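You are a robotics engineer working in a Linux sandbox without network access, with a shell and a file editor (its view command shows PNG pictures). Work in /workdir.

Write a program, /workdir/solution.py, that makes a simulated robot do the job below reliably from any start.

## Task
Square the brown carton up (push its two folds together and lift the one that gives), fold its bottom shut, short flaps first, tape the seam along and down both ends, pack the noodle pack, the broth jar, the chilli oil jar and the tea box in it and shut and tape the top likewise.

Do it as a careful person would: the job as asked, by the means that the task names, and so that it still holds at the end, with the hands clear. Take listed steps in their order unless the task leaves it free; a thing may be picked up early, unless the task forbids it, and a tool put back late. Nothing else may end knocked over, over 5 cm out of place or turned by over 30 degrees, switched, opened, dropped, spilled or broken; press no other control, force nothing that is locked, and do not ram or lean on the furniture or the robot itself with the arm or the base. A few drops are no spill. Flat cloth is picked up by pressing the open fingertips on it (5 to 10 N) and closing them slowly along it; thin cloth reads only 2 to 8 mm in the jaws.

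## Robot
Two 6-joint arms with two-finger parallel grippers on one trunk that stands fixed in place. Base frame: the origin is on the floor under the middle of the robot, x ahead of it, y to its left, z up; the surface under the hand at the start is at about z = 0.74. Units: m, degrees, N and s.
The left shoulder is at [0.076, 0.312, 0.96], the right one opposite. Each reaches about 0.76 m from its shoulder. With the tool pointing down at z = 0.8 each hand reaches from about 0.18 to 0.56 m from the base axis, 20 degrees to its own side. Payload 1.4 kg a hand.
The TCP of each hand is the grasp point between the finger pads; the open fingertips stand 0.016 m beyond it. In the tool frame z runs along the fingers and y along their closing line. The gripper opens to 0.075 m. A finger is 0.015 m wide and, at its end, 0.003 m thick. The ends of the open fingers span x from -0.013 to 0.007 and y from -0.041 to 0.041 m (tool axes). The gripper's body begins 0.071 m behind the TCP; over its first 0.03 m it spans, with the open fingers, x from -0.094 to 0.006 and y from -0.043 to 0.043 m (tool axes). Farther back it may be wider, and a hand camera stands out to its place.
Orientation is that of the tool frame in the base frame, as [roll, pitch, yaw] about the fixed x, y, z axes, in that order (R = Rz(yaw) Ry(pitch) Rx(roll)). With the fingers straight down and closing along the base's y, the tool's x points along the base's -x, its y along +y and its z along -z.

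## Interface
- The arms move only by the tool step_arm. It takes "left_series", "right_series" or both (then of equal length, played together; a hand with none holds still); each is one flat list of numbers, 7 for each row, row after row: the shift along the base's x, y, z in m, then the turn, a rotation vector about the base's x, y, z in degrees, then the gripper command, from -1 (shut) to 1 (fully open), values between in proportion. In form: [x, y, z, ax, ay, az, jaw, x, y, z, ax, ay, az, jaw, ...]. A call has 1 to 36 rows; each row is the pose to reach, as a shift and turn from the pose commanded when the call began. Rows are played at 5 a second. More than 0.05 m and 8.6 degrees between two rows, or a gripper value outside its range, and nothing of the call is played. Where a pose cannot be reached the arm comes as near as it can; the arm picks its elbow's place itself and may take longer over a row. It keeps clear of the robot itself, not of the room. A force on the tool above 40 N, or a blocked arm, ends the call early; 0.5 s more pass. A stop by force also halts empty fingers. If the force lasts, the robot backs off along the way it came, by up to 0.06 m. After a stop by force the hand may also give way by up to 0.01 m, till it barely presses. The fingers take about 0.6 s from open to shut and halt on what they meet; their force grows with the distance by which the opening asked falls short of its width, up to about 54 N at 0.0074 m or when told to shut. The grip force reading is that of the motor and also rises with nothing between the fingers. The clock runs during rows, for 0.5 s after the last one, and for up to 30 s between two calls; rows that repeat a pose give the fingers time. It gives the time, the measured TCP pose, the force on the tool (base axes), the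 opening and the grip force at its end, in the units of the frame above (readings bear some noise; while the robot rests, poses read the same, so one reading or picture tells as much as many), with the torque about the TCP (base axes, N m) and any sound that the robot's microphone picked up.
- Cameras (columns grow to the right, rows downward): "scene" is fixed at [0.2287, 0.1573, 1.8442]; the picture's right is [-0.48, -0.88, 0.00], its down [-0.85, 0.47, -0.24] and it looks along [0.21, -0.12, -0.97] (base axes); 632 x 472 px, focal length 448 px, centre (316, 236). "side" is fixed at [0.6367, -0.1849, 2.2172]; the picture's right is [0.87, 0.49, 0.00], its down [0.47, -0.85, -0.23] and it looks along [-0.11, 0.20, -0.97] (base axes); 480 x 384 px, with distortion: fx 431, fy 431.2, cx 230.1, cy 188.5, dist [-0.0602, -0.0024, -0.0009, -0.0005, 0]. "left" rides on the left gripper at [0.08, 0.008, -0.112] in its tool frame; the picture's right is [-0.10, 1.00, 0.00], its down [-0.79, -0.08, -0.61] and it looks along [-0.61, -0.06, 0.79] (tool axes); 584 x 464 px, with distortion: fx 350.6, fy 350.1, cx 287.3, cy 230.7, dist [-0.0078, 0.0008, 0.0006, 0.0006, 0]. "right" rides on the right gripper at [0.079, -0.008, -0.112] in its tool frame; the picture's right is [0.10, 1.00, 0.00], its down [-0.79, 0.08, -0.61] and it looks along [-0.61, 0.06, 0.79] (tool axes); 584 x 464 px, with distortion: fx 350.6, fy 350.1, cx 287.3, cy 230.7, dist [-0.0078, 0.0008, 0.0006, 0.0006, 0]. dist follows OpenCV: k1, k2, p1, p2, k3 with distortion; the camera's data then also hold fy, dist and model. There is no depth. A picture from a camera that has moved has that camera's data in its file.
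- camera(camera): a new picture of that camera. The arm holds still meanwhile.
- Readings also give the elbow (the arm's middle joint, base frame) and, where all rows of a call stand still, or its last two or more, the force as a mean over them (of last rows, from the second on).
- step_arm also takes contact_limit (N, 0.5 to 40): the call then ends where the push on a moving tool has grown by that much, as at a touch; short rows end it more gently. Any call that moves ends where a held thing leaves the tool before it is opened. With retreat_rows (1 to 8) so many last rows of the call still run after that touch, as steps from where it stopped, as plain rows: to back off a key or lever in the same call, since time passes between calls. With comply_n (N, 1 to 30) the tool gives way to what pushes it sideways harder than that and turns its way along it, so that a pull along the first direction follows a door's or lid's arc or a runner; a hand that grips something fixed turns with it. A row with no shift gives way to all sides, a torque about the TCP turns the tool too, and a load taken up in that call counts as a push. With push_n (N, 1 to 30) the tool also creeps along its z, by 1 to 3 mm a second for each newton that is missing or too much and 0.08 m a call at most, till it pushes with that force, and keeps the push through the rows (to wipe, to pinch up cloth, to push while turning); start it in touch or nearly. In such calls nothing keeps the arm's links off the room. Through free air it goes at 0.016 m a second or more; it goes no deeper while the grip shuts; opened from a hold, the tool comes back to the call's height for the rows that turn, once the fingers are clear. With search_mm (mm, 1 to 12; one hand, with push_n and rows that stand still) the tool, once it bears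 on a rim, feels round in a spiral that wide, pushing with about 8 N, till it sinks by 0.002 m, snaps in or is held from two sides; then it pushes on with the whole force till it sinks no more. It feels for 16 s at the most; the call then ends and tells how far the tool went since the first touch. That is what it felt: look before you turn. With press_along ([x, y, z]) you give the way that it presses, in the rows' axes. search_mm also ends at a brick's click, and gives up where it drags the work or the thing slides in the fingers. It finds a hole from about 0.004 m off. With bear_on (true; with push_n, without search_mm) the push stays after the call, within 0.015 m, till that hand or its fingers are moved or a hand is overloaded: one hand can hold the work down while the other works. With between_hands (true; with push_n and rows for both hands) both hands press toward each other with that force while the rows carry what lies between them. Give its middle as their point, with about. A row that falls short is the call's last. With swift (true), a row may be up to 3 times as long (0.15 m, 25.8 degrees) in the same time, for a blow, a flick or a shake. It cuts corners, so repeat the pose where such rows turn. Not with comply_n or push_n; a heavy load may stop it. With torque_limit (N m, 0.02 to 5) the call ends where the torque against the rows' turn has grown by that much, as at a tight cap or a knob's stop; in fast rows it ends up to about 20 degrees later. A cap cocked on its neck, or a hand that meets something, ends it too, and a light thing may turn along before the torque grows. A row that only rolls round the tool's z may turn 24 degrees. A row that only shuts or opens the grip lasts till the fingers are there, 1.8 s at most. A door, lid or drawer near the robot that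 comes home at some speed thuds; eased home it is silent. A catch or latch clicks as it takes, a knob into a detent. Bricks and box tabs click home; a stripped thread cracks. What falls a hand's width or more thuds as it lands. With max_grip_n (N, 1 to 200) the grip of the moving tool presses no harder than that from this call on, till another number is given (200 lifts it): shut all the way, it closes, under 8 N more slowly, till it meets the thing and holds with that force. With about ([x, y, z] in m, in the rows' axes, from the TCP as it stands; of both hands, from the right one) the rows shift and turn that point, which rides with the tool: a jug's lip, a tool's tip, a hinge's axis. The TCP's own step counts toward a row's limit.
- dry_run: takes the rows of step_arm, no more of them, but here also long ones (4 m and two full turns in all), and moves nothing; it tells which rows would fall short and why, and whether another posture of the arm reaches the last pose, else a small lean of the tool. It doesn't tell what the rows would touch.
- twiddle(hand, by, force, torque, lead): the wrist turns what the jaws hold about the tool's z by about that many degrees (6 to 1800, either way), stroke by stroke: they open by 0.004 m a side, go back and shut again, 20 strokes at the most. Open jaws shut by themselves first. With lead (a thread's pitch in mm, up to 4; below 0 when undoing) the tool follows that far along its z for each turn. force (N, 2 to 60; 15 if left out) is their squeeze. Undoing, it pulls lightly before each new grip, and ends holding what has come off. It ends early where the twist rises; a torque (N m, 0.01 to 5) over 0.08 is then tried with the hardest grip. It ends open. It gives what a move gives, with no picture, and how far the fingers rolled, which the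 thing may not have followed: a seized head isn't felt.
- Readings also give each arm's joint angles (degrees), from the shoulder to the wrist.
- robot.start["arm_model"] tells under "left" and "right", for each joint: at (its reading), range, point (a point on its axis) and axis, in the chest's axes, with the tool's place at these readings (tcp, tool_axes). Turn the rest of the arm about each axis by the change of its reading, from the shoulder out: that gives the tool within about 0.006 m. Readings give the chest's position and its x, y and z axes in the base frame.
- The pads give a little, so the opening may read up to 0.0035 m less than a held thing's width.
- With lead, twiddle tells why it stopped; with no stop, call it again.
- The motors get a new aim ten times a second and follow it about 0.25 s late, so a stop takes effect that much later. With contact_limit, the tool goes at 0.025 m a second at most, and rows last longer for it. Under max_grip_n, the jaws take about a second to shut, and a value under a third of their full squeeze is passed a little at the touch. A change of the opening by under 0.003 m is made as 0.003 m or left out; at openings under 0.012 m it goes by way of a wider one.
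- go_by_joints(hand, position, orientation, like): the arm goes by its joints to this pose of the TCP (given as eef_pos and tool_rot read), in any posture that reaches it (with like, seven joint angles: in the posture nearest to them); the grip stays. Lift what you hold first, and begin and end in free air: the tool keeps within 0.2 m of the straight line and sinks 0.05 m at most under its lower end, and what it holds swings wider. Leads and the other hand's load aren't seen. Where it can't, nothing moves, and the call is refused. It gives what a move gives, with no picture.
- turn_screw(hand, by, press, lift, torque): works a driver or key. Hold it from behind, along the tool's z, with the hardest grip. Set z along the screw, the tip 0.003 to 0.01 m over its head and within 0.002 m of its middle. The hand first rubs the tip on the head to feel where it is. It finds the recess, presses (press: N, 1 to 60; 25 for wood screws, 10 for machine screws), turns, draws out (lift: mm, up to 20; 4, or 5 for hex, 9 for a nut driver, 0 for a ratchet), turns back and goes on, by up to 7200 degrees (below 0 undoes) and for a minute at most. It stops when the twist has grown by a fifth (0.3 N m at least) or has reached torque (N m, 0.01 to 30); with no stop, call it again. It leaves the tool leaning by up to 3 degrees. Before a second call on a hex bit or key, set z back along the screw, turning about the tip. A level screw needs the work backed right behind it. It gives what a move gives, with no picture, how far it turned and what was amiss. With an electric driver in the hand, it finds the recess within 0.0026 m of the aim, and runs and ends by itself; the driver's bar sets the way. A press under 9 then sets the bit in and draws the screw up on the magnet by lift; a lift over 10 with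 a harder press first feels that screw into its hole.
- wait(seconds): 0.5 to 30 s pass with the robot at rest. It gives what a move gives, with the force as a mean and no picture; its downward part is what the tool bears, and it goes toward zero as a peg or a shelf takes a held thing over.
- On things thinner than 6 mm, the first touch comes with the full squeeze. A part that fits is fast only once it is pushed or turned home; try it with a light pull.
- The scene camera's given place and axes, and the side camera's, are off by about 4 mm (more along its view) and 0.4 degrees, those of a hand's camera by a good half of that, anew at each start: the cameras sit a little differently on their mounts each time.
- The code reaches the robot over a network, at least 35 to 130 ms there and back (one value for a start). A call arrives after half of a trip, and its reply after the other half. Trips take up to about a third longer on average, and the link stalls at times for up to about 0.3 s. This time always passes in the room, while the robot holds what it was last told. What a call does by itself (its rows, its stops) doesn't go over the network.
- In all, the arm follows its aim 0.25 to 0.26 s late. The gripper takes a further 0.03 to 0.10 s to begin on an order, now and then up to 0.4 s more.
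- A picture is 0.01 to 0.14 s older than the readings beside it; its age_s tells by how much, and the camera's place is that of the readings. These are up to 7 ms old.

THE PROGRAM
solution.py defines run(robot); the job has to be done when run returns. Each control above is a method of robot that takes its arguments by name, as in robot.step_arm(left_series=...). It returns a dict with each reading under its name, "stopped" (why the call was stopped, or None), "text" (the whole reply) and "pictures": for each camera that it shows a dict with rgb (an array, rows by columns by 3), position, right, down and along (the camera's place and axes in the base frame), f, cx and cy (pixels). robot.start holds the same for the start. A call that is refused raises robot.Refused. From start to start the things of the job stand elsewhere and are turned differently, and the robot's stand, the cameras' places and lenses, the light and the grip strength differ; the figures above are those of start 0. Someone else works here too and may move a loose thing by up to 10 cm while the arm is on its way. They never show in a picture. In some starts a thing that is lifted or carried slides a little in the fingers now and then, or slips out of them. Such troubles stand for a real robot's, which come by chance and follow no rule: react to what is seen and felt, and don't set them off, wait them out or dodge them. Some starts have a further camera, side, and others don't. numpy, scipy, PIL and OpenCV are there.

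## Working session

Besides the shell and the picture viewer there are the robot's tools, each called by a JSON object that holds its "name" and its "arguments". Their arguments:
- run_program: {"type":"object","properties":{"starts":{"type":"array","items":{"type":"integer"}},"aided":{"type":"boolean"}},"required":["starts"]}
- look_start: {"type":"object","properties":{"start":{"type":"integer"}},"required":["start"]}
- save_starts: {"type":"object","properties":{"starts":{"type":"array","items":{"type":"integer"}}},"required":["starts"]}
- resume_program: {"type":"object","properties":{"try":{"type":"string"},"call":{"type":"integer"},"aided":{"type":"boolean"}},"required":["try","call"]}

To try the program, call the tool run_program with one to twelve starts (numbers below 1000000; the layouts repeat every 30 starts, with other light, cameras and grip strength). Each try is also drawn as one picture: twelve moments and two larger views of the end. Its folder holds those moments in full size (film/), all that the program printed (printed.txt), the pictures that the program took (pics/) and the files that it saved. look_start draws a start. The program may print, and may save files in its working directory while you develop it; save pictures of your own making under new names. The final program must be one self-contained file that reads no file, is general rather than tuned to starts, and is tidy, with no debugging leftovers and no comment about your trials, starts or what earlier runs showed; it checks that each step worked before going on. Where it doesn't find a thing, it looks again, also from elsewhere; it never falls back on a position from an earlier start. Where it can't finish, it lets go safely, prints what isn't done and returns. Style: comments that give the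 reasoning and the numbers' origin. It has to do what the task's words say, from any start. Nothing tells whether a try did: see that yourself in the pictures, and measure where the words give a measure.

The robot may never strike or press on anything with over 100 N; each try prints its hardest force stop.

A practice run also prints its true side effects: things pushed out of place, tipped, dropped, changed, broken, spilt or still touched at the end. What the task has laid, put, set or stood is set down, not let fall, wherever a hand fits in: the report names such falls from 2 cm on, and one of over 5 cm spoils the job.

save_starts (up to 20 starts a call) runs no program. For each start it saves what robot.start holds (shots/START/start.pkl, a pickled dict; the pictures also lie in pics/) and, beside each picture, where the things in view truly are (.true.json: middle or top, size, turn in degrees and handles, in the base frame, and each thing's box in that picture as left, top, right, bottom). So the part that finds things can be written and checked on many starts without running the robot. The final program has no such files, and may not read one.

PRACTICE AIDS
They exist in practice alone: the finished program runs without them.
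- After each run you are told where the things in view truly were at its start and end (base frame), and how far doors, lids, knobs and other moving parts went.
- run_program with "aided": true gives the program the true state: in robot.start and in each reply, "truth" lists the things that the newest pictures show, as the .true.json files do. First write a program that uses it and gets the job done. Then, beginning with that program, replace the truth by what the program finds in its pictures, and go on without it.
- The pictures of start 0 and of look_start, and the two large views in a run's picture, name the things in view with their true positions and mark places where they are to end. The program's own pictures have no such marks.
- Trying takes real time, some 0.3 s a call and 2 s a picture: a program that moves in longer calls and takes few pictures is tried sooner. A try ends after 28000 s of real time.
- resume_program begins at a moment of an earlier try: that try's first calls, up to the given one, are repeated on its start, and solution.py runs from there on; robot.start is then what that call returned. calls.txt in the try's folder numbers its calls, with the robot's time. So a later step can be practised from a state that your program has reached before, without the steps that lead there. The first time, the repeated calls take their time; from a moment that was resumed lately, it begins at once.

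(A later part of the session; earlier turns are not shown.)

{"name": "run_program", "arguments": {"starts": [4,6,7,8,9,10,11,14], "aided": true}}

```text
start 4: the program ran to its end; ended at 1200 s after 650 calls; force stops 0; side effects: none; picture: runs/084_start4/film.png
truly, at the start (base frame, m): brown carton middle [0.502, 0.085, 0.742], turned -97.0 degrees; noodle pack middle [0.478, 0.441, 0.761], turned 172.0 degrees; brown carton inside top [0.463, 0.091, 0.813], turned -97.0 degrees; broth jar middle [0.468, -0.203, 0.773], turned -142.0 degrees; chilli oil jar middle [0.624, -0.189, 0.769], turned -163.0 degrees; tea box middle [0.655, 0.252, 0.77], turned -87.0 degrees; brown carton left bottom flap middle [0.43, 0.135, 0.748], turned to 0.0 degrees (shut 90.0, open 0.0); brown carton front bottom flap middle [0.421, 0.096, 0.742], turned to 0.0 degrees (shut 90.0, open 0.0); brown carton left wall middle [0.507, 0.125, 0.748], turned to 2.0 degrees (shut 90.0, open 0.0); brown carton back bottom flap middle [0.403, -0.043, 0.751], turned to 0.0 degrees (shut 90.0, open 0.0); red tape gun middle [0.526, -0.368, 0.769], turned -14.0 degrees; brown carton right bottom flap middle [0.402, -0.083, 0.744], turned to -0.0 degrees (shut 90.0, open 0.0); brown carton back wall middle [0.484, -0.053, 0.751], turned to 178.0 degrees (shut 90.0, open 0.0); brown carton left top flap middle [0.584, 0.115, 0.748], turned to 0.0 degrees (shut 90.0, open 0.0); brown carton front top flap middle [0.583, 0.075, 0.742], turned to 0.0 degrees (shut 90.0, open 0.0); brown carton right wall middle [0.479, -0.093, 0.744], turned to 2.0 degrees (shut 90.0, open 0.0)
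truly, at the end (base frame, m): brown carton middle [0.526, 0.025, 0.787], turned -31.0 degrees; red tape gun middle [0.532, -0.368, 0.769], turned -12.0 degrees; brown carton back wall middle [0.448, -0.096, 0.787], turned to 88.2 degrees (shut 90.0, open 0.0); brown carton back top flap middle [0.466, -0.066, 0.833], turned to 90.3 degrees (shut 90.0, open 0.0)
truly, parts that move: brown carton left bottom flap turns from 90 (shut) to 0 (open) degrees: 0 at the start, 0 to 163.3 on the way, 89.7 at the end; brown carton front bottom flap turns from 90 (shut) to 0 (open) degrees: 0 at the start, 0 to 90.7 on the way, 90 at the end; brown carton left wall turns from 90 (shut) to 0 (open) degrees: 2 at the start, 2 to 135 on the way, 91.8 at the end; brown carton back bottom flap turns from 90 (shut) to 0 (open) degrees: 0 at the start, -17.2 to 91 on the way, 90 at the end; brown carton right bottom flap turns from 90 (shut) to 0 (open) degrees: -0 at the start, -0.1 to 164.1 on the way, 89.7 at the end; brown carton back wall turns from 90 (shut) to 0 (open) degrees: 178 at the start, 45 to 178 on the way, 88.2 at the end; brown carton left top flap turns from 90 (shut) to 0 (open) degrees: 0 at the start, 0 to 105.9 on the way, 90 at the end; brown carton front top flap turns from 90 (shut) to 0 (open) degrees: 0 at the start, -0.1 to 90.4 on the way, 90.3 at the end
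survey:48 clear:94 square:123 stood:132 shorts:165 longs:211 taped:273 upright:320 packed:492 tshorts:507 tlongs:555 ttaped:625 back:648 t=1196 cpu=57
slack 70r:1 167l:1

start 6: the program ran to its end; ended at 1718 s after 883 calls; force stops 0; side effects: none; picture: runs/084_start6/film.png
truly, at the start (base frame, m): brown carton middle [0.503, -0.028, 0.742], turned -93.0 degrees; noodle pack middle [0.414, 0.196, 0.761], turned -125.0 degrees; brown carton inside top [0.464, -0.026, 0.813], turned -93.0 degrees; broth jar middle [0.307, -0.221, 0.773], turned 61.0 degrees; chilli oil jar middle [0.522, -0.364, 0.769], turned 19.0 degrees; tea box middle [0.549, 0.252, 0.77], turned -24.0 degrees; brown carton back bottom flap middle [0.415, -0.163, 0.751], turned to 0.0 degrees (shut 90.0, open 0.0); brown carton left bottom flap middle [0.428, 0.016, 0.748], turned to 0.0 degrees (shut 90.0, open 0.0); brown carton front bottom flap middle [0.422, -0.023, 0.742], turned to 0.0 degrees (shut 90.0, open 0.0); brown carton back wall middle [0.496, -0.168, 0.751], turned to 178.0 degrees (shut 90.0, open 0.0); brown carton left wall middle [0.505, 0.012, 0.748], turned to 2.0 degrees (shut 90.0, open 0.0); brown carton back top flap middle [0.577, -0.172, 0.751], turned to 0.0 degrees (shut 90.0, open 0.0); brown carton left top flap middle [0.583, 0.008, 0.748], turned to 0.0 degrees (shut 90.0, open 0.0); brown carton front top flap middle [0.585, -0.032, 0.742], turned to 0.0 degrees (shut 90.0, open 0.0); red tape gun middle [0.522, -0.525, 0.769], turned 21.0 degrees
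truly, at the end (base frame, m): brown carton middle [0.523, 0.033, 0.787], turned -37.0 degrees; noodle pack middle [0.485, 0.007, 0.768], turned -42.0 degrees; brown carton inside top [0.48, -0.025, 0.748], turned -37.0 degrees; chilli oil jar middle [0.469, -0.068, 0.774], turned 68.0 degrees; tea box middle [0.428, -0.03, 0.776], turned 142.0 degrees; red tape gun middle [0.35, -0.338, 0.769], turned 41.0 degrees; brown carton back wall middle [0.432, -0.079, 0.787], turned to 87.6 degrees (shut 90.0, open 0.0); brown carton back top flap middle [0.441, -0.067, 0.865], turned to 24.6 degrees (shut 90.0, open 0.0); brown carton right top flap middle [0.54, -0.068, 0.83], turned to 88.3 degrees (shut 90.0, open 0.0); brown carton right bottom flap middle [0.54, -0.068, 0.745], turned to 89.7 degrees (shut 90.0, open 0.0); brown carton left top flap middle [0.416, 0.021, 0.83], turned to 87.8 degrees (shut 90.0, open 0.0); brown carton left wall middle [0.388, 0.044, 0.787], turned to 92.4 degrees (shut 90.0, open 0.0); brown carton front bottom flap middle [0.502, 0.004, 0.742], turned to 90.0 degrees (shut 90.0, open 0.0); brown carton front top flap middle [0.509, 0.014, 0.86], turned to 41.7 degrees (shut 90.0, open 0.0)
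truly, parts that move: brown carton back bottom flap turns from 90 (shut) to 0 (open) degrees: 0 at the start, -15.8 to 91 on the way, 90 at the end; brown carton left bottom flap turns from 90 (shut) to 0 (open) degrees: 0 at the start, 0 to 162.9 on the way, 89.7 at the end; brown carton front bottom flap turns from 90 (shut) to 0 (open) degrees: 0 at the start, -1.8 to 90.6 on the way, 90 at the end; brown carton back wall turns from 90 (shut) to 0 (open) degrees: 178 at the start, 45 to 178 on the way, 87.6 at the end; brown carton left wall turns from 90 (shut) to 0 (open) degrees: 2 at the start, 2 to 135 on the way, 92.4 at the end; brown carton back top flap turns from 90 (shut) to 0 (open) degrees: 0 at the start, -4.1 to 57.3 on the way, 24.6 at the end; brown carton left top flap turns from 90 (shut) to 0 (open) degrees: 0 at the start, 0 to 105.8 on the way, 87.8 at the end; brown carton front top flap turns from 90 (shut) to 0 (open) degrees: 0 at the start, -0.5 to 90.3 on the way, 41.7 at the end
  (542) the right forearm leant on something, up to 4 N
survey:47 clear:95 square:126 stood:134 shorts:161 longs:215 taped:279 upright:331 packed:454 tshorts:470 tlongs:579 t=1717 cpu=73
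(883) Stuck('the tape gun cannot be handled') tape:2440 retrying:1716
slack 163l:-2

start 7: the program ran to its end; ended at 509 s after 253 calls; force stops 0; side effects: none; picture: runs/084_start7/film.png
truly, at the start (base frame, m): brown carton middle [0.437, -0.039, 0.742], turned -94.0 degrees; noodle pack middle [0.593, 0.168, 0.761], turned -123.0 degrees; brown carton inside top [0.397, -0.036, 0.813], turned -94.0 degrees; broth jar middle [0.541, -0.354, 0.773], turned 19.0 degrees; chilli oil jar middle [0.643, -0.308, 0.769], turned 47.0 degrees; tea box middle [0.391, 0.272, 0.77], turned -21.0 degrees; brown carton left bottom flap middle [0.362, 0.007, 0.748], turned to 0.0 degrees (shut 90.0, open 0.0); brown carton front bottom flap middle [0.355, -0.033, 0.742], turned to 0.0 degrees (shut 90.0, open 0.0); brown carton left wall middle [0.439, 0.001, 0.748], turned to 2.0 degrees (shut 90.0, open 0.0); brown carton back bottom flap middle [0.346, -0.172, 0.751], turned to 0.0 degrees (shut 90.0, open 0.0); brown carton right bottom flap middle [0.347, -0.213, 0.744], turned to -0.0 degrees (shut 90.0, open 0.0); brown carton back wall middle [0.427, -0.178, 0.751], turned to 178.0 degrees (shut 90.0, open 0.0); brown carton right wall middle [0.424, -0.218, 0.744], turned to 2.0 degrees (shut 90.0, open 0.0); brown carton left top flap middle [0.517, -0.004, 0.748], turned to 0.0 degrees (shut 90.0, open 0.0); brown carton front top flap middle [0.518, -0.044, 0.742], turned to 0.0 degrees (shut 90.0, open 0.0); brown carton back top flap middle [0.508, -0.184, 0.751], turned to 0.0 degrees (shut 90.0, open 0.0)
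truly, at the end (base frame, m): brown carton middle [0.447, -0.103, 0.856], turned -29.0 degrees; noodle pack middle [0.393, 0.431, 0.761], turned -90.0 degrees; brown carton inside top [0.482, -0.04, 0.896], turned -29.0 degrees; broth jar middle [0.298, -0.45, 0.773], turned -166.0 degrees; chilli oil jar middle [0.643, -0.308, 0.769], turned 47.0 degrees; tea box middle [0.296, 0.43, 0.77], turned 0.0 degrees; brown carton front bottom flap middle [0.46, -0.08, 0.927], turned to 45.8 degrees (shut 90.0, open 0.0); brown carton back bottom flap middle [0.509, -0.006, 0.923], turned to 53.6 degrees (shut 90.0, open 0.0); brown carton back wall middle [0.523, 0.019, 0.856], turned to 92.8 degrees (shut 90.0, open 0.0); brown carton left bottom flap middle [0.418, -0.006, 0.893], turned to 98.9 degrees (shut 90.0, open 0.0); brown carton right bottom flap middle [0.553, -0.078, 0.893], turned to 99.1 degrees (shut 90.0, open 0.0); brown carton left wall middle [0.388, 0.013, 0.856], turned to 87.2 degrees (shut 90.0, open 0.0); brown carton right wall middle [0.583, -0.096, 0.856], turned to 87.2 degrees (shut 90.0, open 0.0); brown carton back top flap middle [0.523, 0.019, 0.775], turned to 0.6 degrees (shut 90.0, open 0.0); brown carton front top flap middle [0.447, -0.103, 0.775], turned to -0.3 degrees (shut 90.0, open 0.0); brown carton left top flap middle [0.388, 0.013, 0.779], turned to 0.0 degrees (shut 90.0, open 0.0)
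truly, parts that move: brown carton left bottom flap turns from 90 (shut) to 0 (open) degrees: 0 at the start, 0 to 163 on the way, 98.9 at the end; brown carton front bottom flap turns from 90 (shut) to 0 (open) degrees: 0 at the start, -1.5 to 87 on the way, 45.8 at the end; brown carton left wall turns from 90 (shut) to 0 (open) degrees: 2 at the start, 2 to 135 on the way, 87.2 at the end; brown carton back bottom flap turns from 90 (shut) to 0 (open) degrees: 0 at the start, -17.4 to 91.1 on the way, 53.6 at the end; brown carton right bottom flap turns from 90 (shut) to 0 (open) degrees: -0 at the start, -0.1 to 163.5 on the way, 99.1 at the end; brown carton back wall turns from 90 (shut) to 0 (open) degrees: 178 at the start, 45 to 178 on the way, 92.8 at the end; brown carton right wall turns from 90 (shut) to 0 (open) degrees: 2 at the start, 2 to 135 on the way, 87.2 at the end; brown carton left top flap turns from 90 (shut) to 0 (open) degrees: 0 at the start, 0 to 0 on the way, 0 at the end
survey:46 clear:85 square:117 stood:126 shorts:155 t=509 cpu=29
(253) Stuck('the long flaps do not stay folded') fold_longs:2325
slack 0r:2

start 8: the program ran to its end; ended at 1321 s after 717 calls; force stops 0; side effects: none; picture: runs/084_start8/film.png
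truly, at the start (base frame, m): brown carton middle [0.464, -0.006, 0.742], turned -108.0 degrees; noodle pack middle [0.472, 0.235, 0.761], turned 154.0 degrees; brown carton inside top [0.426, 0.006, 0.813], turned -108.0 degrees; broth jar middle [0.714, -0.299, 0.773], turned 90.0 degrees; chilli oil jar middle [0.319, -0.308, 0.769], turned 107.0 degrees; tea box middle [0.641, 0.062, 0.77], turned -159.0 degrees; brown carton back bottom flap middle [0.343, -0.114, 0.751], turned to 0.0 degrees (shut 90.0, open 0.0); brown carton left bottom flap middle [0.403, 0.056, 0.748], turned to 0.0 degrees (shut 90.0, open 0.0); brown carton front bottom flap middle [0.387, 0.019, 0.742], turned to 0.0 degrees (shut 90.0, open 0.0); brown carton back wall middle [0.421, -0.139, 0.751], turned to 178.0 degrees (shut 90.0, open 0.0); brown carton left wall middle [0.476, 0.032, 0.748], turned to 2.0 degrees (shut 90.0, open 0.0); brown carton right top flap middle [0.482, -0.201, 0.744], turned to -0.0 degrees (shut 90.0, open 0.0); brown carton back top flap middle [0.498, -0.164, 0.751], turned to 0.0 degrees (shut 90.0, open 0.0); brown carton left top flap middle [0.55, 0.008, 0.748], turned to 0.0 degrees (shut 90.0, open 0.0); brown carton front top flap middle [0.541, -0.031, 0.742], turned to 0.0 degrees (shut 90.0, open 0.0)
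truly, at the end (base frame, m): brown carton middle [0.517, 0.023, 0.787], turned -30.0 degrees; brown carton back wall middle [0.44, -0.099, 0.787], turned to 87.7 degrees (shut 90.0, open 0.0); brown carton back top flap middle [0.458, -0.068, 0.833], turned to 90.3 degrees (shut 90.0, open 0.0); brown carton right top flap middle [0.545, -0.075, 0.829], turned to 90.0 degrees (shut 90.0, open 0.0); brown carton left top flap middle [0.412, -0.002, 0.829], turned to 90.0 degrees (shut 90.0, open 0.0)
truly, parts that move: brown carton back bottom flap turns from 90 (shut) to 0 (open) degrees: 0 at the start, -18.1 to 91 on the way, 90 at the end; brown carton left bottom flap turns from 90 (shut) to 0 (open) degrees: 0 at the start, 0 to 163.3 on the way, 89.7 at the end; brown carton front bottom flap turns from 90 (shut) to 0 (open) degrees: 0 at the start, -0.1 to 90.7 on the way, 90 at the end; brown carton back wall turns from 90 (shut) to 0 (open) degrees: 178 at the start, 45 to 178 on the way, 87.7 at the end; brown carton left wall turns from 90 (shut) to 0 (open) degrees: 2 at the start, 2 to 135 on the way, 92.3 at the end; brown carton right top flap turns from 90 (shut) to 0 (open) degrees: -0 at the start, -0 to 105.1 on the way, 90 at the end; brown carton back top flap turns from 90 (shut) to 0 (open) degrees: 0 at the start, -4.1 to 90.3 on the way, 90.3 at the end; brown carton left top flap turns from 90 (shut) to 0 (open) degrees: 0 at the start, 0 to 106.6 on the way, 90 at the end
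  (588) the right forearm leant on something, up to 6 N
survey:44 clear:82 square:117 stood:127 shorts:157 longs:198 taped:308 upright:362 packed:525 tshorts:542 tlongs:620 ttaped:690 back:715 t=1317 cpu=62

start 9: the program ran to its end; ended at 1388 s after 739 calls; force stops 0; side effects: none; picture: runs/084_start9/film.png
truly, at the start (base frame, m): brown carton middle [0.517, 0.062, 0.742], turned -114.0 degrees; noodle pack middle [0.414, 0.301, 0.761], turned -66.0 degrees; brown carton inside top [0.481, 0.079, 0.813], turned -114.0 degrees; broth jar middle [0.43, -0.247, 0.773], turned 56.0 degrees; chilli oil jar middle [0.649, -0.144, 0.769], turned 29.0 degrees; tea box middle [0.571, 0.25, 0.77], turned -2.0 degrees; brown carton right bottom flap middle [0.372, -0.07, 0.744], turned to -0.0 degrees (shut 90.0, open 0.0); brown carton back bottom flap middle [0.385, -0.032, 0.751], turned to 0.0 degrees (shut 90.0, open 0.0); brown carton right wall middle [0.443, -0.102, 0.744], turned to 2.0 degrees (shut 90.0, open 0.0); brown carton back wall middle [0.46, -0.065, 0.751], turned to 178.0 degrees (shut 90.0, open 0.0); brown carton right top flap middle [0.514, -0.134, 0.744], turned to -0.0 degrees (shut 90.0, open 0.0); brown carton back top flap middle [0.534, -0.099, 0.751], turned to 0.0 degrees (shut 90.0, open 0.0); brown carton front bottom flap middle [0.443, 0.096, 0.742], turned to 0.0 degrees (shut 90.0, open 0.0); brown carton left bottom flap middle [0.463, 0.131, 0.748], turned to 0.0 degrees (shut 90.0, open 0.0); brown carton left wall middle [0.534, 0.099, 0.748], turned to 2.0 degrees (shut 90.0, open 0.0); brown carton front top flap middle [0.591, 0.029, 0.742], turned to 0.0 degrees (shut 90.0, open 0.0)
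truly, at the end (base frame, m): brown carton middle [0.523, 0.027, 0.787], turned -32.0 degrees; noodle pack middle [0.487, -0.007, 0.768], turned 143.0 degrees; brown carton inside top [0.486, -0.034, 0.748], turned -32.0 degrees; chilli oil jar middle [0.478, -0.074, 0.772], turned -132.0 degrees; tea box middle [0.437, -0.044, 0.776], turned -32.0 degrees; red tape gun middle [0.518, -0.34, 0.769], turned -154.0 degrees; brown carton back top flap middle [0.452, -0.084, 0.867], turned to 20.3 degrees (shut 90.0, open 0.0); brown carton back wall middle [0.445, -0.094, 0.787], turned to 88.9 degrees (shut 90.0, open 0.0); brown carton right top flap middle [0.55, -0.073, 0.831], turned to 87.7 degrees (shut 90.0, open 0.0); brown carton left wall middle [0.389, 0.025, 0.787], turned to 91.1 degrees (shut 90.0, open 0.0); brown carton left top flap middle [0.419, 0.006, 0.832], turned to 85.8 degrees (shut 90.0, open 0.0)
truly, parts that move: brown carton right bottom flap turns from 90 (shut) to 0 (open) degrees: -0 at the start, -0 to 164.1 on the way, 89.7 at the end; brown carton back bottom flap turns from 90 (shut) to 0 (open) degrees: 0 at the start, -17.4 to 91 on the way, 90 at the end; brown carton right wall turns from 90 (shut) to 0 (open) degrees: 2 at the start, 2 to 135 on the way, 91.1 at the end; brown carton back wall turns from 90 (shut) to 0 (open) degrees: 178 at the start, 45 to 178 on the way, 88.9 at the end; brown carton right top flap turns from 90 (shut) to 0 (open) degrees: -0 at the start, -0.1 to 104.9 on the way, 87.7 at the end; brown carton back top flap turns from 90 (shut) to 0 (open) degrees: 0 at the start, -4.4 to 47.1 on the way, 20.3 at the end; brown carton front bottom flap turns from 90 (shut) to 0 (open) degrees: 0 at the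 start, 0 to 90.8 on the way, 90 at the end; brown carton left bottom flap turns from 90 (shut) to 0 (open) degrees: 0 at the start, 0 to 163.1 on the way, 89.8 at the end
survey:47 clear:129 square:170 stood:177 shorts:205 longs:250 taped:320 upright:369 packed:559 tshorts:574 tlongs:662 t=1388 cpu=64
(739) Stuck('the tape gun is out of reach') tape:2440 retrying:1708 step:2421 take:1740
slack 92r:2 111r:2 207l:-2 209l:2 342l:2 346l:2 411r:2 415r:0 431r:-2 729l:-2

start 10: the program ran to its end; ended at 1301 s after 704 calls; force stops 0; side effects: none; picture: runs/084_start10/film.png
truly, at the start (base frame, m): brown carton middle [0.45, 0.213, 0.742], turned -106.0 degrees; noodle pack middle [0.611, 0.362, 0.761], turned 163.0 degrees; brown carton inside top [0.412, 0.223, 0.813], turned -106.0 degrees; broth jar middle [0.642, -0.124, 0.773], turned -130.0 degrees; chilli oil jar middle [0.508, -0.128, 0.769], turned -75.0 degrees; tea box middle [0.655, 0.204, 0.77], turned -46.0 degrees; red tape gun middle [0.436, -0.304, 0.769], turned -19.0 degrees; brown carton left bottom flap middle [0.386, 0.272, 0.748], turned to 0.0 degrees (shut 90.0, open 0.0); brown carton front bottom flap middle [0.372, 0.235, 0.742], turned to 0.0 degrees (shut 90.0, open 0.0); brown carton left wall middle [0.461, 0.251, 0.748], turned to 2.0 degrees (shut 90.0, open 0.0); brown carton back bottom flap middle [0.334, 0.1, 0.751], turned to 0.0 degrees (shut 90.0, open 0.0); brown carton right bottom flap middle [0.327, 0.06, 0.744], turned to -0.0 degrees (shut 90.0, open 0.0); brown carton back wall middle [0.412, 0.078, 0.751], turned to 178.0 degrees (shut 90.0, open 0.0); brown carton left top flap middle [0.535, 0.23, 0.748], turned to 0.0 degrees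 (shut 90.0, open 0.0); brown carton front top flap middle [0.528, 0.191, 0.742], turned to 0.0 degrees (shut 90.0, open 0.0); brown carton back top flap middle [0.49, 0.056, 0.751], turned to 0.0 degrees (shut 90.0, open 0.0)
truly, at the end (base frame, m): brown carton middle [0.406, 0.047, 0.787], turned -19.0 degrees; noodle pack middle [0.371, 0.002, 0.767], turned 158.0 degrees; broth jar middle [0.458, -0.05, 0.78], turned 81.0 degrees; brown carton right top flap middle [0.452, -0.044, 0.83], turned to 88.3 degrees (shut 90.0, open 0.0); brown carton right wall middle [0.486, -0.057, 0.787], turned to 91.7 degrees (shut 90.0, open 0.0); brown carton front top flap middle [0.397, 0.02, 0.855], turned to 52.6 degrees (shut 90.0, open 0.0); brown carton back top flap middle [0.359, -0.073, 0.865], turned to 25.2 degrees (shut 90.0, open 0.0); brown carton back wall middle [0.354, -0.087, 0.787], turned to 88.3 degrees (shut 90.0, open 0.0); brown carton back bottom flap middle [0.366, -0.053, 0.742], turned to 90.0 degrees (shut 90.0, open 0.0); brown carton left top flap middle [0.308, 0.004, 0.831], turned to 86.7 degrees (shut 90.0, open 0.0); brown carton front bottom flap middle [0.394, 0.013, 0.742], turned to 90.0 degrees (shut 90.0, open 0.0); brown carton left bottom flap middle [0.308, 0.004, 0.745], turned to 89.7 degrees (shut 90.0, open 0.0); brown carton left wall middle [0.275, 0.017, 0.787], turned to 91.7 degrees (shut 90.0, open 0.0); red tape gun middle [0.416, -0.456, 0.769], turned -171.0 degrees; carton leaflet middle [0.823, 0.027, 0.873], turned -93.0 degrees
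truly, parts that move: brown carton left bottom flap turns from 90 (shut) to 0 (open) degrees: 0 at the start, 0 to 163.1 on the way, 89.7 at the end; brown carton front bottom flap turns from 90 (shut) to 0 (open) degrees: 0 at the start, -0.9 to 90.7 on the way, 90 at the end; brown carton left wall turns from 90 (shut) to 0 (open) degrees: 2 at the start, 2 to 135 on the way, 91.7 at the end; brown carton back bottom flap turns from 90 (shut) to 0 (open) degrees: 0 at the start, -18.4 to 91 on the way, 90 at the end; brown carton right bottom flap turns from 90 (shut) to 0 (open) degrees: -0 at the start, -0 to 164.2 on the way, 89.7 at the end; brown carton back wall turns from 90 (shut) to 0 (open) degrees: 178 at the start, 45 to 178 on the way, 88.3 at the end; brown carton left top flap turns from 90 (shut) to 0 (open) degrees: 0 at the start, 0 to 106.7 on the way, 86.7 at the end; brown carton front top flap turns from 90 (shut) to 0 (open) degrees: 0 at the start, -0.7 to 90.4 on the way, 52.6 at the end
  (652) STOP stopped in row 2 (right hand): the arm was blocked (hand on something outside); the commanded pose is now the 
survey:51 clear:97 square:128 stood:135 shorts:163 longs:207 taped:277 upright:342 packed:559 tshorts:575 tlongs:656 t=1300 cpu=65
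(704) Stuck('the carton cannot be brought into place') tape:2440 retrying:1708 step:2419 bring:2019
slack 0l:1 165l:2 521l:-2

start 11: the program ran to its end; ended at 1736 s after 894 calls; force stops 0; side effects: none; picture: runs/084_start11/film.png
truly, at the start (base frame, m): brown carton middle [0.463, -0.052, 0.742], turned 165.0 degrees; noodle pack middle [0.508, 0.181, 0.761], turned -151.0 degrees; brown carton inside top [0.473, -0.014, 0.813], turned 165.0 degrees; broth jar middle [0.702, -0.092, 0.773], turned -52.0 degrees; chilli oil jar middle [0.469, -0.247, 0.769], turned -166.0 degrees; tea box middle [0.565, 0.315, 0.77], turned 55.0 degrees; brown carton back top flap middle [0.307, -0.095, 0.751], turned to 0.0 degrees (shut 90.0, open 0.0); brown carton back wall middle [0.328, -0.017, 0.751], turned to 178.0 degrees (shut 90.0, open 0.0); brown carton front top flap middle [0.442, -0.131, 0.742], turned to 0.0 degrees (shut 90.0, open 0.0); brown carton left top flap middle [0.482, -0.137, 0.748], turned to 0.0 degrees (shut 90.0, open 0.0); brown carton back bottom flap middle [0.348, 0.062, 0.751], turned to 0.0 degrees (shut 90.0, open 0.0); brown carton left wall middle [0.502, -0.062, 0.748], turned to 2.0 degrees (shut 90.0, open 0.0); brown carton front bottom flap middle [0.484, 0.026, 0.742], turned to 0.0 degrees (shut 90.0, open 0.0); brown carton left bottom flap middle [0.521, 0.012, 0.748], turned to 0.0 degrees (shut 90.0, open 0.0); red tape gun middle [0.517, -0.434, 0.769], turned 19.0 degrees
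truly, at the end (base frame, m): brown carton middle [0.513, 0.024, 0.787], turned -33.0 degrees; red tape gun middle [0.524, -0.432, 0.769], turned 19.0 degrees; brown carton back wall middle [0.441, -0.1, 0.787], turned to 92.7 degrees (shut 90.0, open 0.0); brown carton back top flap middle [0.46, -0.07, 0.833], turned to 90.3 degrees (shut 90.0, open 0.0); brown carton right top flap middle [0.541, -0.08, 0.829], turned to 90.0 degrees (shut 90.0, open 0.0)
truly, parts that move: brown carton back top flap turns from 90 (shut) to 0 (open) degrees: 0 at the start, -1.5 to 90.3 on the way, 90.3 at the end; brown carton back wall turns from 90 (shut) to 0 (open) degrees: 178 at the start, 45 to 178 on the way, 92.7 at the end; brown carton front top flap turns from 90 (shut) to 0 (open) degrees: 0 at the start, -0.9 to 90.4 on the way, 90.3 at the end; brown carton left top flap turns from 90 (shut) to 0 (open) degrees: 0 at the start, 0 to 106.8 on the way, 90 at the end; brown carton back bottom flap turns from 90 (shut) to 0 (open) degrees: 0 at the start, -15.7 to 90.9 on the way, 90 at the end; brown carton left wall turns from 90 (shut) to 0 (open) degrees: 2 at the start, 2 to 135 on the way, 87.3 at the end; brown carton front bottom flap turns from 90 (shut) to 0 (open) degrees: 0 at the start, -0.1 to 90.6 on the way, 90 at the end; brown carton left bottom flap turns from 90 (shut) to 0 (open) degrees: 0 at the start, 0 to 161.5 on the way, 89.7 at the end
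survey:45 clear:85 square:139 stood:146 shorts:175 longs:219 taped:285 upright:350 packed:514 tshorts:530 tlongs:579 ttaped:869 back:892 t=1732 cpu=72

start 14: the program ran to its end; ended at 479 s after 228 calls; force stops 0; side effects: none; picture: runs/084_start14/film.png
truly, at the start (base frame, m): noodle pack middle [0.52, 0.389, 0.761], turned -94.0 degrees; brown carton inside top [0.544, 0.147, 0.813], turned 155.0 degrees; broth jar middle [0.472, -0.12, 0.773], turned 109.0 degrees; chilli oil jar middle [0.657, -0.098, 0.769], turned -44.0 degrees; tea box middle [0.62, 0.395, 0.77], turned 103.0 degrees; brown carton right bottom flap middle [0.396, 0.256, 0.744], turned to -0.0 degrees (shut 90.0, open 0.0); brown carton back bottom flap middle [0.434, 0.243, 0.751], turned to 0.0 degrees (shut 90.0, open 0.0); brown carton right wall middle [0.363, 0.186, 0.744], turned to 2.0 degrees (shut 90.0, open 0.0); brown carton back wall middle [0.4, 0.169, 0.751], turned to 178.0 degrees (shut 90.0, open 0.0)
truly, at the end (base frame, m): brown carton middle [0.441, -0.109, 0.856], turned -28.0 degrees; noodle pack middle [0.294, 0.43, 0.761], turned -80.0 degrees; brown carton inside top [0.475, -0.046, 0.896], turned -28.0 degrees; broth jar middle [0.292, -0.439, 0.773], turned -161.0 degrees; chilli oil jar middle [0.373, -0.446, 0.769], turned -164.0 degrees; tea box middle [0.62, 0.395, 0.77], turned 103.0 degrees; brown carton front bottom flap middle [0.455, -0.084, 0.924], turned to 53.0 degrees (shut 90.0, open 0.0); brown carton front top flap middle [0.442, -0.108, 0.775], turned to 1.7 degrees (shut 90.0, open 0.0); brown carton right bottom flap middle [0.539, -0.082, 0.893], turned to 98.4 degrees (shut 90.0, open 0.0);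 brown carton left wall middle [0.374, 0.009, 0.856], turned to 92.5 degrees (shut 90.0, open 0.0); brown carton left bottom flap middle [0.406, -0.007, 0.893], turned to 98.9 degrees (shut 90.0, open 0.0); brown carton right wall middle [0.571, -0.097, 0.856], turned to 92.5 degrees (shut 90.0, open 0.0); brown carton back bottom flap middle [0.49, -0.005, 0.924], turned to 53.2 degrees (shut 90.0, open 0.0)
truly, parts that move: brown carton right bottom flap turns from 90 (shut) to 0 (open) degrees: -0 at the start, -0.1 to 162.4 on the way, 98.4 at the end; brown carton back bottom flap turns from 90 (shut) to 0 (open) degrees: 0 at the start, -16 to 90.9 on the way, 53.2 at the end; brown carton right wall turns from 90 (shut) to 0 (open) degrees: 2 at the start, 2 to 135 on the way, 92.5 at the end; brown carton back wall turns from 90 (shut) to 0 (open) degrees: 178 at the start, 45 to 178 on the way, 87.5 at the end; brown carton back top flap turns from 90 (shut) to 0 (open) degrees: 0 at the start, 0 to 7.1 on the way, 2 at the end; brown carton front bottom flap turns from 90 (shut) to 0 (open) degrees: 0 at the start, 0 to 90.6 on the way, 53 at the end; brown carton left bottom flap turns from 90 (shut) to 0 (open) degrees: 0 at the start, 0 to 163.1 on the way, 98.9 at the end; brown carton left wall turns from 90 (shut) to 0 (open) degrees: 2 at the start, 2 to 135 on the way, 92.5 at the end
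survey:47 clear:85 square:136 stood:144 shorts:170 longs:226 t=479 cpu=29
(228) Stuck('the tape gun is out of reach') tape:2440 retrying:1708 step:2421 take:1740
```

```bash
cd /workdir; G='^[0-9]+:|^084|^\([0-9]+\) up|STOP' W=150 dev/nt 084 tshorts tlongs | sed -E 's/upright \[[-0-9, ]*\] shear//; s/ (bb|fb|lb|rb)=(89|90|91)//g' | awk '/^084/{print; next} /^[0-9]+:/{print "   "$0; next} {l=$0; if (l!=p) print l; p=l}' | cut -c1-140 | grep -v "^(.*lt=6[0-9] rt=" | head -150
```

```text
084_start10
(593)  92 lt=100 rt=105
   5:5.3/4,-16 8:6.9/4,-16 12:8.4/4,-16 30:6.3/4,-16 61:0.1/4,-16
(599)  92 ft=17 lt=102 rt=105
(600)  92 ft=17 lt=103 rt=105
(603)  92 bt=-4 ft=17 lt=74 rt=86 
(605)  92 bt=-4 ft=17 lt=74 rt=86 
(616)  92 ft=16 lt=74 rt=85 
(621)  92 ft=16 lt=74 rt=100
(622)  92 ft=16 lt=97 rt=105
   25:1.9/4,-16 29:2.5/4,-16 32:3.4/4,-16 38:4.6/4,-16 42:5.3/4,-16 45:6.3/4,-16 47:7.2/4,-16
(630)  92 ft=45 lt=98 rt=105
(631)  92 ft=42 lt=84 rt=105
   54:7.3/2,-12 66:7.0/3,-12 82:6.8/3,-12 89:12.1/4,-12
(637)  92 ft=90 lt=90 rt=105
   4:5.5 18:6.1 31:4.2 42:4.5 54:4.1 66:0.2 69:2.9 72:5.9 74:8.0 76:7.8
(653)  92 bt=26 ft=90 lt=90 rt=90
(656)  92 bt=25 ft=53 lt=87 rt=88 
084_start11
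(549)  87 in [0.341, 0.006, 0.748] -64.0 lt=99 rt=105
   10:4.9/3,-15 12:6.3/3,-15 16:8.0/2,-15 31:6.5/2,-15 44:4.3/2,-15 53:3.0/2,-15
(556)  87 in [0.341, 0.006, 0.748] -64.0 ft=54 lt=100 rt=105
(557)  87 in [0.341, 0.006, 0.748] -64.0 ft=52 lt=89 rt=105
   58:4.7/2,-12 68:5.2/2,-12 84:5.3/3,-12
(562)  87 in [0.341, 0.006, 0.748] -64.0 ft=90 lt=90 rt=105
   14:3.1 23:4.9 34:6.2 49:4.1 60:3.9 70:3.5 78:5.1 84:4.8
(576)  87 in [0.354, 0.003, 0.748] -60.0 bt=83 ft=90 lt=90 rt=90
(579)  87 in [0.354, 0.003, 0.748] -60.0 bt=48 ft=53 lt=89 rt=88 
084_start14
084_start4
(524)  92 in [0.35, 0.004, 0.748] -64.0 lt=100 rt=105
   10:5.2/4,-16 14:6.8/3,-16 20:8.5/3,-16 28:8.0/2,-16 42:6.0/2,-16 49:6.0/2,-16
(531)  92 in [0.35, 0.004, 0.748] -63.0 ft=50 lt=102 rt=105
(532)  92 in [0.35, 0.004, 0.748] -63.0 ft=50 lt=85 rt=105
   62:6.4/1,-12 76:6.4/0,-12 90:10.1/-1,-12
(537)  92 in [0.35, 0.004, 0.748] -63.0 ft=90 lt=90 rt=105
   12:1.9 25:4.4 37:3.3 49:2.5 61:1.9 72:1.8 80:3.4 86:2.6
(552)  92 in [0.35, 0.003, 0.748] -63.0 bt=90 ft=90 lt=90 rt=90
(555)  92 bt=52 ft=53 lt=88 rt=88 
084_start6
(489)  92 in [0.347, 0.0, 0.748] -63.0 lt=96 rt=104
   5:5.4/4,-17 7:6.5/4,-16 11:8.0/4,-16 27:6.3/4,-16 60:-0.3/4,-16
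(495)  92 in [0.347, 0.0, 0.748] -63.0 ft=14 lt=97 rt=104
(496)  92 in [0.348, 0.0, 0.748] -63.0 ft=14 lt=98 rt=104
(542)  92 in [0.337, -0.002, 0.748] -53.0 ft=13 lt=94 rt=104
   21:2.6/5,-17 23:3.5/5,-17 26:4.3/6,-17 29:5.1/7,-17 32:5.6/7,-17 38:6.6/8,-17 42:7.7/8,-17 47:8.8/9,-17
(551)  92 in [0.337, -0.002, 0.748] -53.0 ft=44 lt=96 rt=105
(552)  92 in [0.336, -0.002, 0.748] -53.0 ft=45 lt=84 rt=104
   60:8.3/2,-13 71:8.3/3,-12 82:8.9/3,-12 91:11.1/3,-12
(558)  92 in [0.33, -0.004, 0.748] -50.0 ft=90 lt=90 rt=104
(576)  92 in [0.33, -0.004, 0.748] -50.0 bt=45 ft=90 lt=90 rt=
(579)  92 in [0.33, -0.004, 0.748] -50.0 bt=20 ft=53 lt=88 rt=
084_start7
084_start8
(559)  92 in [0.346, 0.0, 0.748] -63.0 lt=98 rt=104
   6:5.3/4,-17 9:6.4/4,-17 13:7.9/5,-17 30:6.5/5,-17 67:-1.0/5,-17
(565)  92 in [0.346, 0.0, 0.748] -63.0 ft=15 lt=100 rt=105
(566)  92 in [0.346, 0.0, 0.748] -63.0 ft=15 lt=100 rt=105
(569)  92 bt=-4 ft=15 lt=70 rt=87 
(571)  92 bt=-4 ft=15 lt=70 rt=87 
(582)  92 in [0.343, -0.003, 0.748] -61.0 ft=15 lt=70 rt=87 
(587)  92 in [0.342, -0.003, 0.748] -61.0 ft=14 lt=70 rt=101
(588)  92 in [0.331, 0.003, 0.748] -54.0 ft=14 lt=95 rt=105
   26:1.8/4,-18 29:3.2/5,-18 34:4.3/5,-17 37:5.1/5,-17 43:6.8/5,-17 44:7.4/6,-17 51:7.6/6,-17
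(596)  92 in [0.331, 0.003, 0.748] -54.0 ft=44 lt=96 rt=105
(597)  92 in [0.331, 0.003, 0.748] -54.0 ft=44 lt=84 rt=105
   62:7.3/2,-13 75:7.6/3,-13 91:9.8/3,-13
(602)  92 in [0.329, 0.002, 0.748] -53.0 ft=90 lt=90 rt=105
   1:4.9 15:6.0 30:2.4 43:2.2 54:1.5 61:5.9 71:4.5 82:2.7 87:2.5
(617)  92 in [0.34, 0.002, 0.748] -51.0 bt=90 ft=90 lt=90 rt=9
(620)  92 bt=52 ft=53 lt=89 rt=89 
084_start9
(595)  91 in [0.353, 0.005, 0.748] -63.0 lt=101 rt=104
   10:4.8/4,-16 12:6.2/3,-16 16:7.8/3,-16 34:5.5/2,-16 68:-1.0/2,-15
(601)  91 in [0.353, 0.005, 0.748] -63.0 ft=17 lt=103 rt=104
(602)  91 in [0.353, 0.005, 0.748] -63.0 ft=17 lt=103 rt=105
(605)  91 bt=-4 ft=16 lt=75 rt=83 
(607)  91 bt=-4 ft=16 lt=75 rt=83 
(617)  91 in [0.35, 0.003, 0.748] -63.0 ft=16 lt=75 rt=83 
(624)  91 in [0.349, 0.004, 0.748] -62.0 ft=15 lt=74 rt=100
(625)  91 in [0.339, 0.009, 0.748] -57.0 ft=15 lt=97 rt=105
   27:1.8/4,-16 30:2.7/4,-16 33:3.6/4,-16 37:4.8/4,-16 41:5.8/4,-16 45:6.4/3,-16 49:7.1/3,-16
(633)  91 in [0.339, 0.009, 0.748] -57.0 ft=43 lt=98 rt=105
(634)  91 in [0.338, 0.009, 0.748] -56.0 ft=42 lt=85 rt=105
   57:9.0/2,-12 66:10.0/2,-12 72:11.8/3,-12 83:11.8/3,-12 89:12.9/3,-12
(641)  91 in [0.329, 0.006, 0.748] -52.0 ft=90 lt=90 rt=105
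   3:5.4 10:5.9 23:5.5 36:4.3 50:-1.3 61:-0.8 67:1.7 71:2.4 74:6.5 78:7.2 78:8.0 78:8.2 79:7.3
(659)  91 in [0.33, 0.006, 0.748] -52.0 bt=30 ft=90 lt=90 rt=90
(662)  91 in [0.33, 0.006, 0.748] -52.0 bt=16 ft=51 lt=86 rt=88 
```

```bash
cd /workdir && for s in 10 9 11; do W=150 dev/nt 084_start$s tshorts tlongs | sed -E 's/upright \[[-0-9, ]*\] shear//; s/ (bb|fb|lb|rb)=(89|90|91)//g' | sed -n '4,13p'; done; echo; W=150 dev/nt 084_start10 tshorts tlongs | sed -E 's/upright \[[-0-9, ]*\] shear//; s/ (bb|fb|lb|rb)=(89|90|91)//g' | tail -15;  W=150 dev/nt 084_start9 tshorts tlongs | sed -E 's/upright \[[-0-9, ]*\] shear//; s/ (bb|fb|lb|rb)=(89|90|91)//g' | tail -18; W=150 dev/nt 084_start6 tshorts tlongs | sed -E 's/upright \[[-0-9, ]*\] shear//; s/ (bb|fb|lb|rb)=(89|90|91)//g' | tail -18
```

```text
(587)  92 lt=63 rt=62 
(592) heel |r [0.342 -0.047 0.822] e[-5 -3 -7] F[0.3 -0. -0.4]
(592)  92 lt=63 rt=98
(593) bar |r [0.319 -0.008 0.813] e[-6 -6 -8] F[0.4 -0.3 -16. ]
(593)  92 lt=100 rt=105
[-4.5 -3. 0.6] [0.5 5.4 -8.1] [3.7 1.4 -16. ] [-4.6 -5.5 -7.8] 92 ft=10 lt=101 rt=105
[-5.7 -4.6 1.3] [2.6 5.9 -6.6] [3.7 1.4 -16. ] [-4.6 -5.6 -7.8] 92 ft=12 lt=101 rt=105
[-7. -5.9 1.6] [2.9 2.8 -2.8] [3.7 1.4 -16. ] [-4.7 -5.5 -7.8] 92 ft=16 lt=101 rt=105
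[-6.5 -3.4 0.2] [-11.8 -12.6 9.6] [3.6 1.3 -15.9] [-4.7 -5.5 -8. ] 92 ft=34 lt=101 rt=105
[-0.3 0.3 -0. ] [-42.4 -8.5 0. ] [3.5 1.3 -15.8] [-4.5 -6. -8.4] 92 ft=17 lt=102 rt=105
(587)  91 in [0.353, 0.004, 0.748] -63.0 lt=63 rt=62 
(594) heel |r [0.346 -0.049 0.82 ] e[-2 -3 -9] F[-0.4 -0. 0.3]
(594)  91 in [0.353, 0.004, 0.748] -63.0 lt=63 rt=99
(595) bar |r [0.323 -0.008 0.813] e[-4 -5 -8] F[-0. -0.6 -15.7]
(595)  91 in [0.353, 0.005, 0.748] -63.0 lt=101 rt=104
[-4.5 -2.2 0.8] [-0.8 3.2 -7.3] [3.4 1.1 -15.7] [-2.6 -5.1 -7.8] 91 in [0.353, 0.005, 0.748] -63.0 ft=10 lt=101 rt=104
[-5.4 -3.6 0.7] [6.1 6.3 -5. ] [3. 0.9 -15.7] [-2.6 -5.2 -7.8] 91 in [0.353, 0.005, 0.748] -63.0 ft=12 lt=102 rt=104
[-7.1 -4.8 1.3] [5.7 3.9 -4. ] [2.5 0.7 -15.6] [-2.8 -5.2 -7.8] 91 in [0.353, 0.005, 0.748] -63.0 ft=15 lt=102 rt=104
[-6.6 -1.4 -0.2] [-11.9 -15.3 11.6] [2.1 0.5 -15.7] [-2.9 -5.2 -7.8] 91 in [0.353, 0.005, 0.748] -63.0 ft=35 lt=102 rt=104
[0.3 1.3 0.7] [-47.6 -3.3 -5.2] [1.7 0.1 -15.2] [-3. -5.5 -8.9] 91 in [0.353, 0.005, 0.748] -63.0 ft=17 lt=103 rt=104
(541)  87 in [0.341, 0.006, 0.748] -64.0 lt=63 rt=62 
(548) heel |r [0.341 -0.049 0.822] e[-4 -4 -7] F[0.1 0.8 -0.7]
(548)  87 in [0.341, 0.006, 0.748] -64.0 lt=63 rt=96
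(549) bar |r [0.32 -0.009 0.811] e[-4 -6 -10] F[0. -0.5 -15. ]
(549)  87 in [0.341, 0.006, 0.748] -64.0 lt=99 rt=105
[-4.2 -2.9 0.1] [-1.5 4.1 -6. ] [3.3 1.2 -15. ] [-2.4 -6.3 -9.9] 87 in [0.341, 0.006, 0.748] -64.0 ft=9 lt=100 rt=105
[-4.7 -4.7 -0.5] [4.5 6.6 -3.8] [2.9 0.9 -15. ] [-2.6 -6.3 -10.1] 87 in [0.341, 0.006, 0.748] -64.0 ft=12 lt=100 rt=105
[-6. -6.4 -0.6] [4.6 4.2 -3. ] [2.4 0.7 -14.9] [-2.8 -6.4 -10.1] 87 in [0.341, 0.006, 0.748] -64.0 ft=15 lt=100 rt=105
[-6.2 -2.9 -1.2] [-5.9 -13.4 7.2] [2. 0.4 -14.9] [-3. -6.3 -10.2] 87 in [0.341, 0.006, 0.748] -64.0 ft=31 lt=100 rt=105
[-5.1 2.2 -2.4] [-6.9 -14.9 8.8] [1.7 0.1 -14.8] [-3.3 -6.1 -10.3] 87 in [0.341, 0.006, 0.748] -64.0 ft=45 lt=100 rt=105

(637) far 89 |l [0.319 0.063 0.838] e[-15 2 0] F[1.9 -4.3 -18.6] |r [0.339 -0.077 0.821] e[-10 -3 -8] F[4.1 0.3 -12.3]
(637)  92 ft=90 lt=90 rt=105
[4.8 2.8 -0. ] [-7.7 -8. -11.1] 92 bt=15 ft=90 lt=90 rt=90
[5.2 3.5 -0.2] [0.4 -3.3 -2.2] 92 bt=25 ft=90 lt=90 rt=90
[4.8 1.8 0.4] [-4.7 2.6 -3.7] 92 bt=36 ft=90 lt=90 rt=90
[6.1 0.4 -0.5] [-7. 9.7 2. ] 92 bt=45 ft=90 lt=90 rt=90
[5.1 -0.4 -2. ] [7.4 7.2 9.7] 92 bt=55 ft=90 lt=90 rt=90
[-0.2 -1.8 -0.7] [22.3 1.4 11.4] 92 bt=26 ft=90 lt=90 rt=90
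[-0.4 -2. -3.6] [13.1 12.9 18.2] 92 bt=29 ft=90 lt=90 rt=90
[-0.8 -2.7 -6.8] [12.9 12.9 17.5] 92 bt=32 ft=90 lt=90 rt=90
[-1.8 -4.3 -9.4] [13.3 13.7 16.5] 92 bt=35 ft=90 lt=90 rt=90
[-2.7 -5.1 -9.2] [14.2 14.7 17.2] 92 bt=37 ft=90 lt=90 rt=90
4:5.5 18:6.1 31:4.2 42:4.5 54:4.1 66:0.2 69:2.9 72:5.9 74:8.0 76:7.8
(653)  92 bt=26 ft=90 lt=90 rt=90
(656)  92 bt=25 ft=53 lt=87 rt=88 
(641) far 89 |l [0.344 0.063 0.838] e[9 4 0] F[1. -1.3 -16.5] |r [0.336 -0.078 0.82 ] e[-11 -2 -9] F[3.7 -0.8 -11.8]
(641)  91 in [0.329, 0.006, 0.748] -52.0 ft=90 lt=90 rt=105
[4. 4. -0.] [-4.3 -16.5 -13.8] 91 in [0.33, 0.006, 0.748] -52.0 bt=24 ft=90 lt=90 rt=90
[4.1 5.5 1.2] [-2.9 -14.1 -13.1] 91 in [0.33, 0.006, 0.748] -52.0 bt=28 ft=90 lt=90 rt=90
[4.2 5.7 0.9] [-1. -3.4 -3.6] 91 in [0.33, 0.006, 0.748] -52.0 bt=37 ft=90 lt=90 rt=90
[4.6 3.6 0.6] [-4.7 10.6 2.9] 91 in [0.33, 0.006, 0.748] -52.0 bt=47 ft=90 lt=90 rt=90
[-0.1 -0.4 1.5] [17.9 14.3 18.9] 91 in [0.33, 0.006, 0.748] -52.0 bt=20 ft=90 lt=90 rt=90
[-0.5 -0.8 0.4] [7.6 7.3 9.6] 91 in [0.33, 0.006, 0.748] -52.0 bt=21 ft=90 lt=90 rt=90
[0.2 -1.1 -2. ] [6.2 11.6 13.1] 91 in [0.33, 0.006, 0.748] -52.0 bt=21 ft=90 lt=90 rt=90
[-0.1 -3.3 -3.1] [7. 16.4 14.5] 91 in [0.33, 0.006, 0.748] -52.0 bt=24 ft=90 lt=90 rt=90
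[0.9 -3.8 -7. ] [6.6 13.6 15.5] 91 in [0.33, 0.006, 0.748] -52.0 bt=25 ft=90 lt=90 rt=90
[-0.1 -6.9 -8.1] [9.3 15.4 13.4] 91 in [0.33, 0.006, 0.748] -52.0 bt=29 ft=90 lt=90 rt=90
[-0.2 -7. -8.9] [8.8 14.5 15.2] 91 in [0.33, 0.006, 0.748] -52.0 bt=29 ft=90 lt=90 rt=90
[-0.1 -6.9 -9. ] [8.9 14.6 14.8] 91 in [0.33, 0.006, 0.748] -52.0 bt=29 ft=90 lt=90 rt=90
[-0.7 -7.4 -8.3] [10.2 14.3 14.1] 91 in [0.33, 0.006, 0.748] -52.0 bt=30 ft=90 lt=90 rt=90
3:5.4 10:5.9 23:5.5 36:4.3 50:-1.3 61:-0.8 67:1.7 71:2.4 74:6.5 78:7.2 78:8.0 78:8.2 79:7.3
(659)  91 in [0.33, 0.006, 0.748] -52.0 bt=30 ft=90 lt=90 rt=90
(662)  91 in [0.33, 0.006, 0.748] -52.0 bt=16 ft=51 lt=86 rt=88 
(558) far 91 |l [0.329 0.056 0.837] e[-4 4 -1] F[-0.2 -0.5 -15.9] |r [0.346 -0.084 0.821] e[-6 -3 -8] F[3.1 0.2 -12.1]
(558)  92 in [0.33, -0.004, 0.748] -50.0 ft=90 lt=90 rt=104
[4. 3.5 1.5] [-8.5 -19.2 -20.4] 92 in [0.33, -0.004, 0.748] -50.0 bt=15 ft=90 lt=90 rt=90
[7.7 7.4 -2.2] [3.9 4.7 11.8] 92 in [0.33, -0.004, 0.748] -50.0 bt=23 ft=90 lt=90 rt=90
[3.3 2.7 -0.3] [3.4 7.3 3.1] 92 in [0.33, -0.004, 0.748] -50.0 bt=40 ft=90 lt=90 rt=90
[4.9 0.1 -1. ] [-9.3 16.2 5.3] 92 in [0.33, -0.004, 0.748] -50.0 bt=48 ft=90 lt=90 rt=90
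[3.7 -1.9 -1.2] [3.7 8.8 7. ] 92 in [0.33, -0.004, 0.748] -50.0 bt=57 ft=90 lt=90 rt=90
[0.2 -2.3 -1.6] [19. 2.5 12.1] 92 in [0.33, -0.004, 0.748] -50.0 bt=34 ft=90 lt=90 rt=90
[-0.7 -3.3 -3.4] [12.7 12.9 16.3] 92 in [0.33, -0.004, 0.748] -50.0 bt=37 ft=90 lt=90 rt=90
[-1.6 -5.4 -5.3] [10.5 14.9 15.8] 92 in [0.33, -0.004, 0.748] -50.0 bt=40 ft=90 lt=90 rt=90
[-1.6 -6.8 -8.3] [9.5 15.3 16.6] 92 in [0.33, -0.004, 0.748] -50.0 bt=42 ft=90 lt=90 rt=90
[-1.4 -6.7 -8.5] [10.2 16.1 16.6] 92 in [0.33, -0.004, 0.748] -50.0 bt=44 ft=90 lt=90 rt=90
[-1.3 -6.8 -8.7] [10.8 16.9 17.1] 92 in [0.33, -0.004, 0.748] -50.0 bt=45 ft=90 lt=90 rt=90
[-1.3 -6.9 -8.6] [10.9 16.9 17. ] 92 in [0.33, -0.004, 0.748] -50.0 bt=45 ft=90 lt=90 rt=90
[-1.3 -7. -8.5] [11.2 16.8 16.9] 92 in [0.33, -0.004, 0.748] -50.0 bt=45 ft=90 lt=90 rt=90
-5:5.3 12:10.6 30:3.8 41:3.9 53:2.3 64:1.1 69:2.4 73:3.9 75:6.7 76:7.2 77:7.4 77:7.4 77:7.3
(576)  92 in [0.33, -0.004, 0.748] -50.0 bt=45 ft=90 lt=90 rt=
(579)  92 in [0.33, -0.004, 0.748] -50.0 bt=20 ft=53 lt=88 rt=
```

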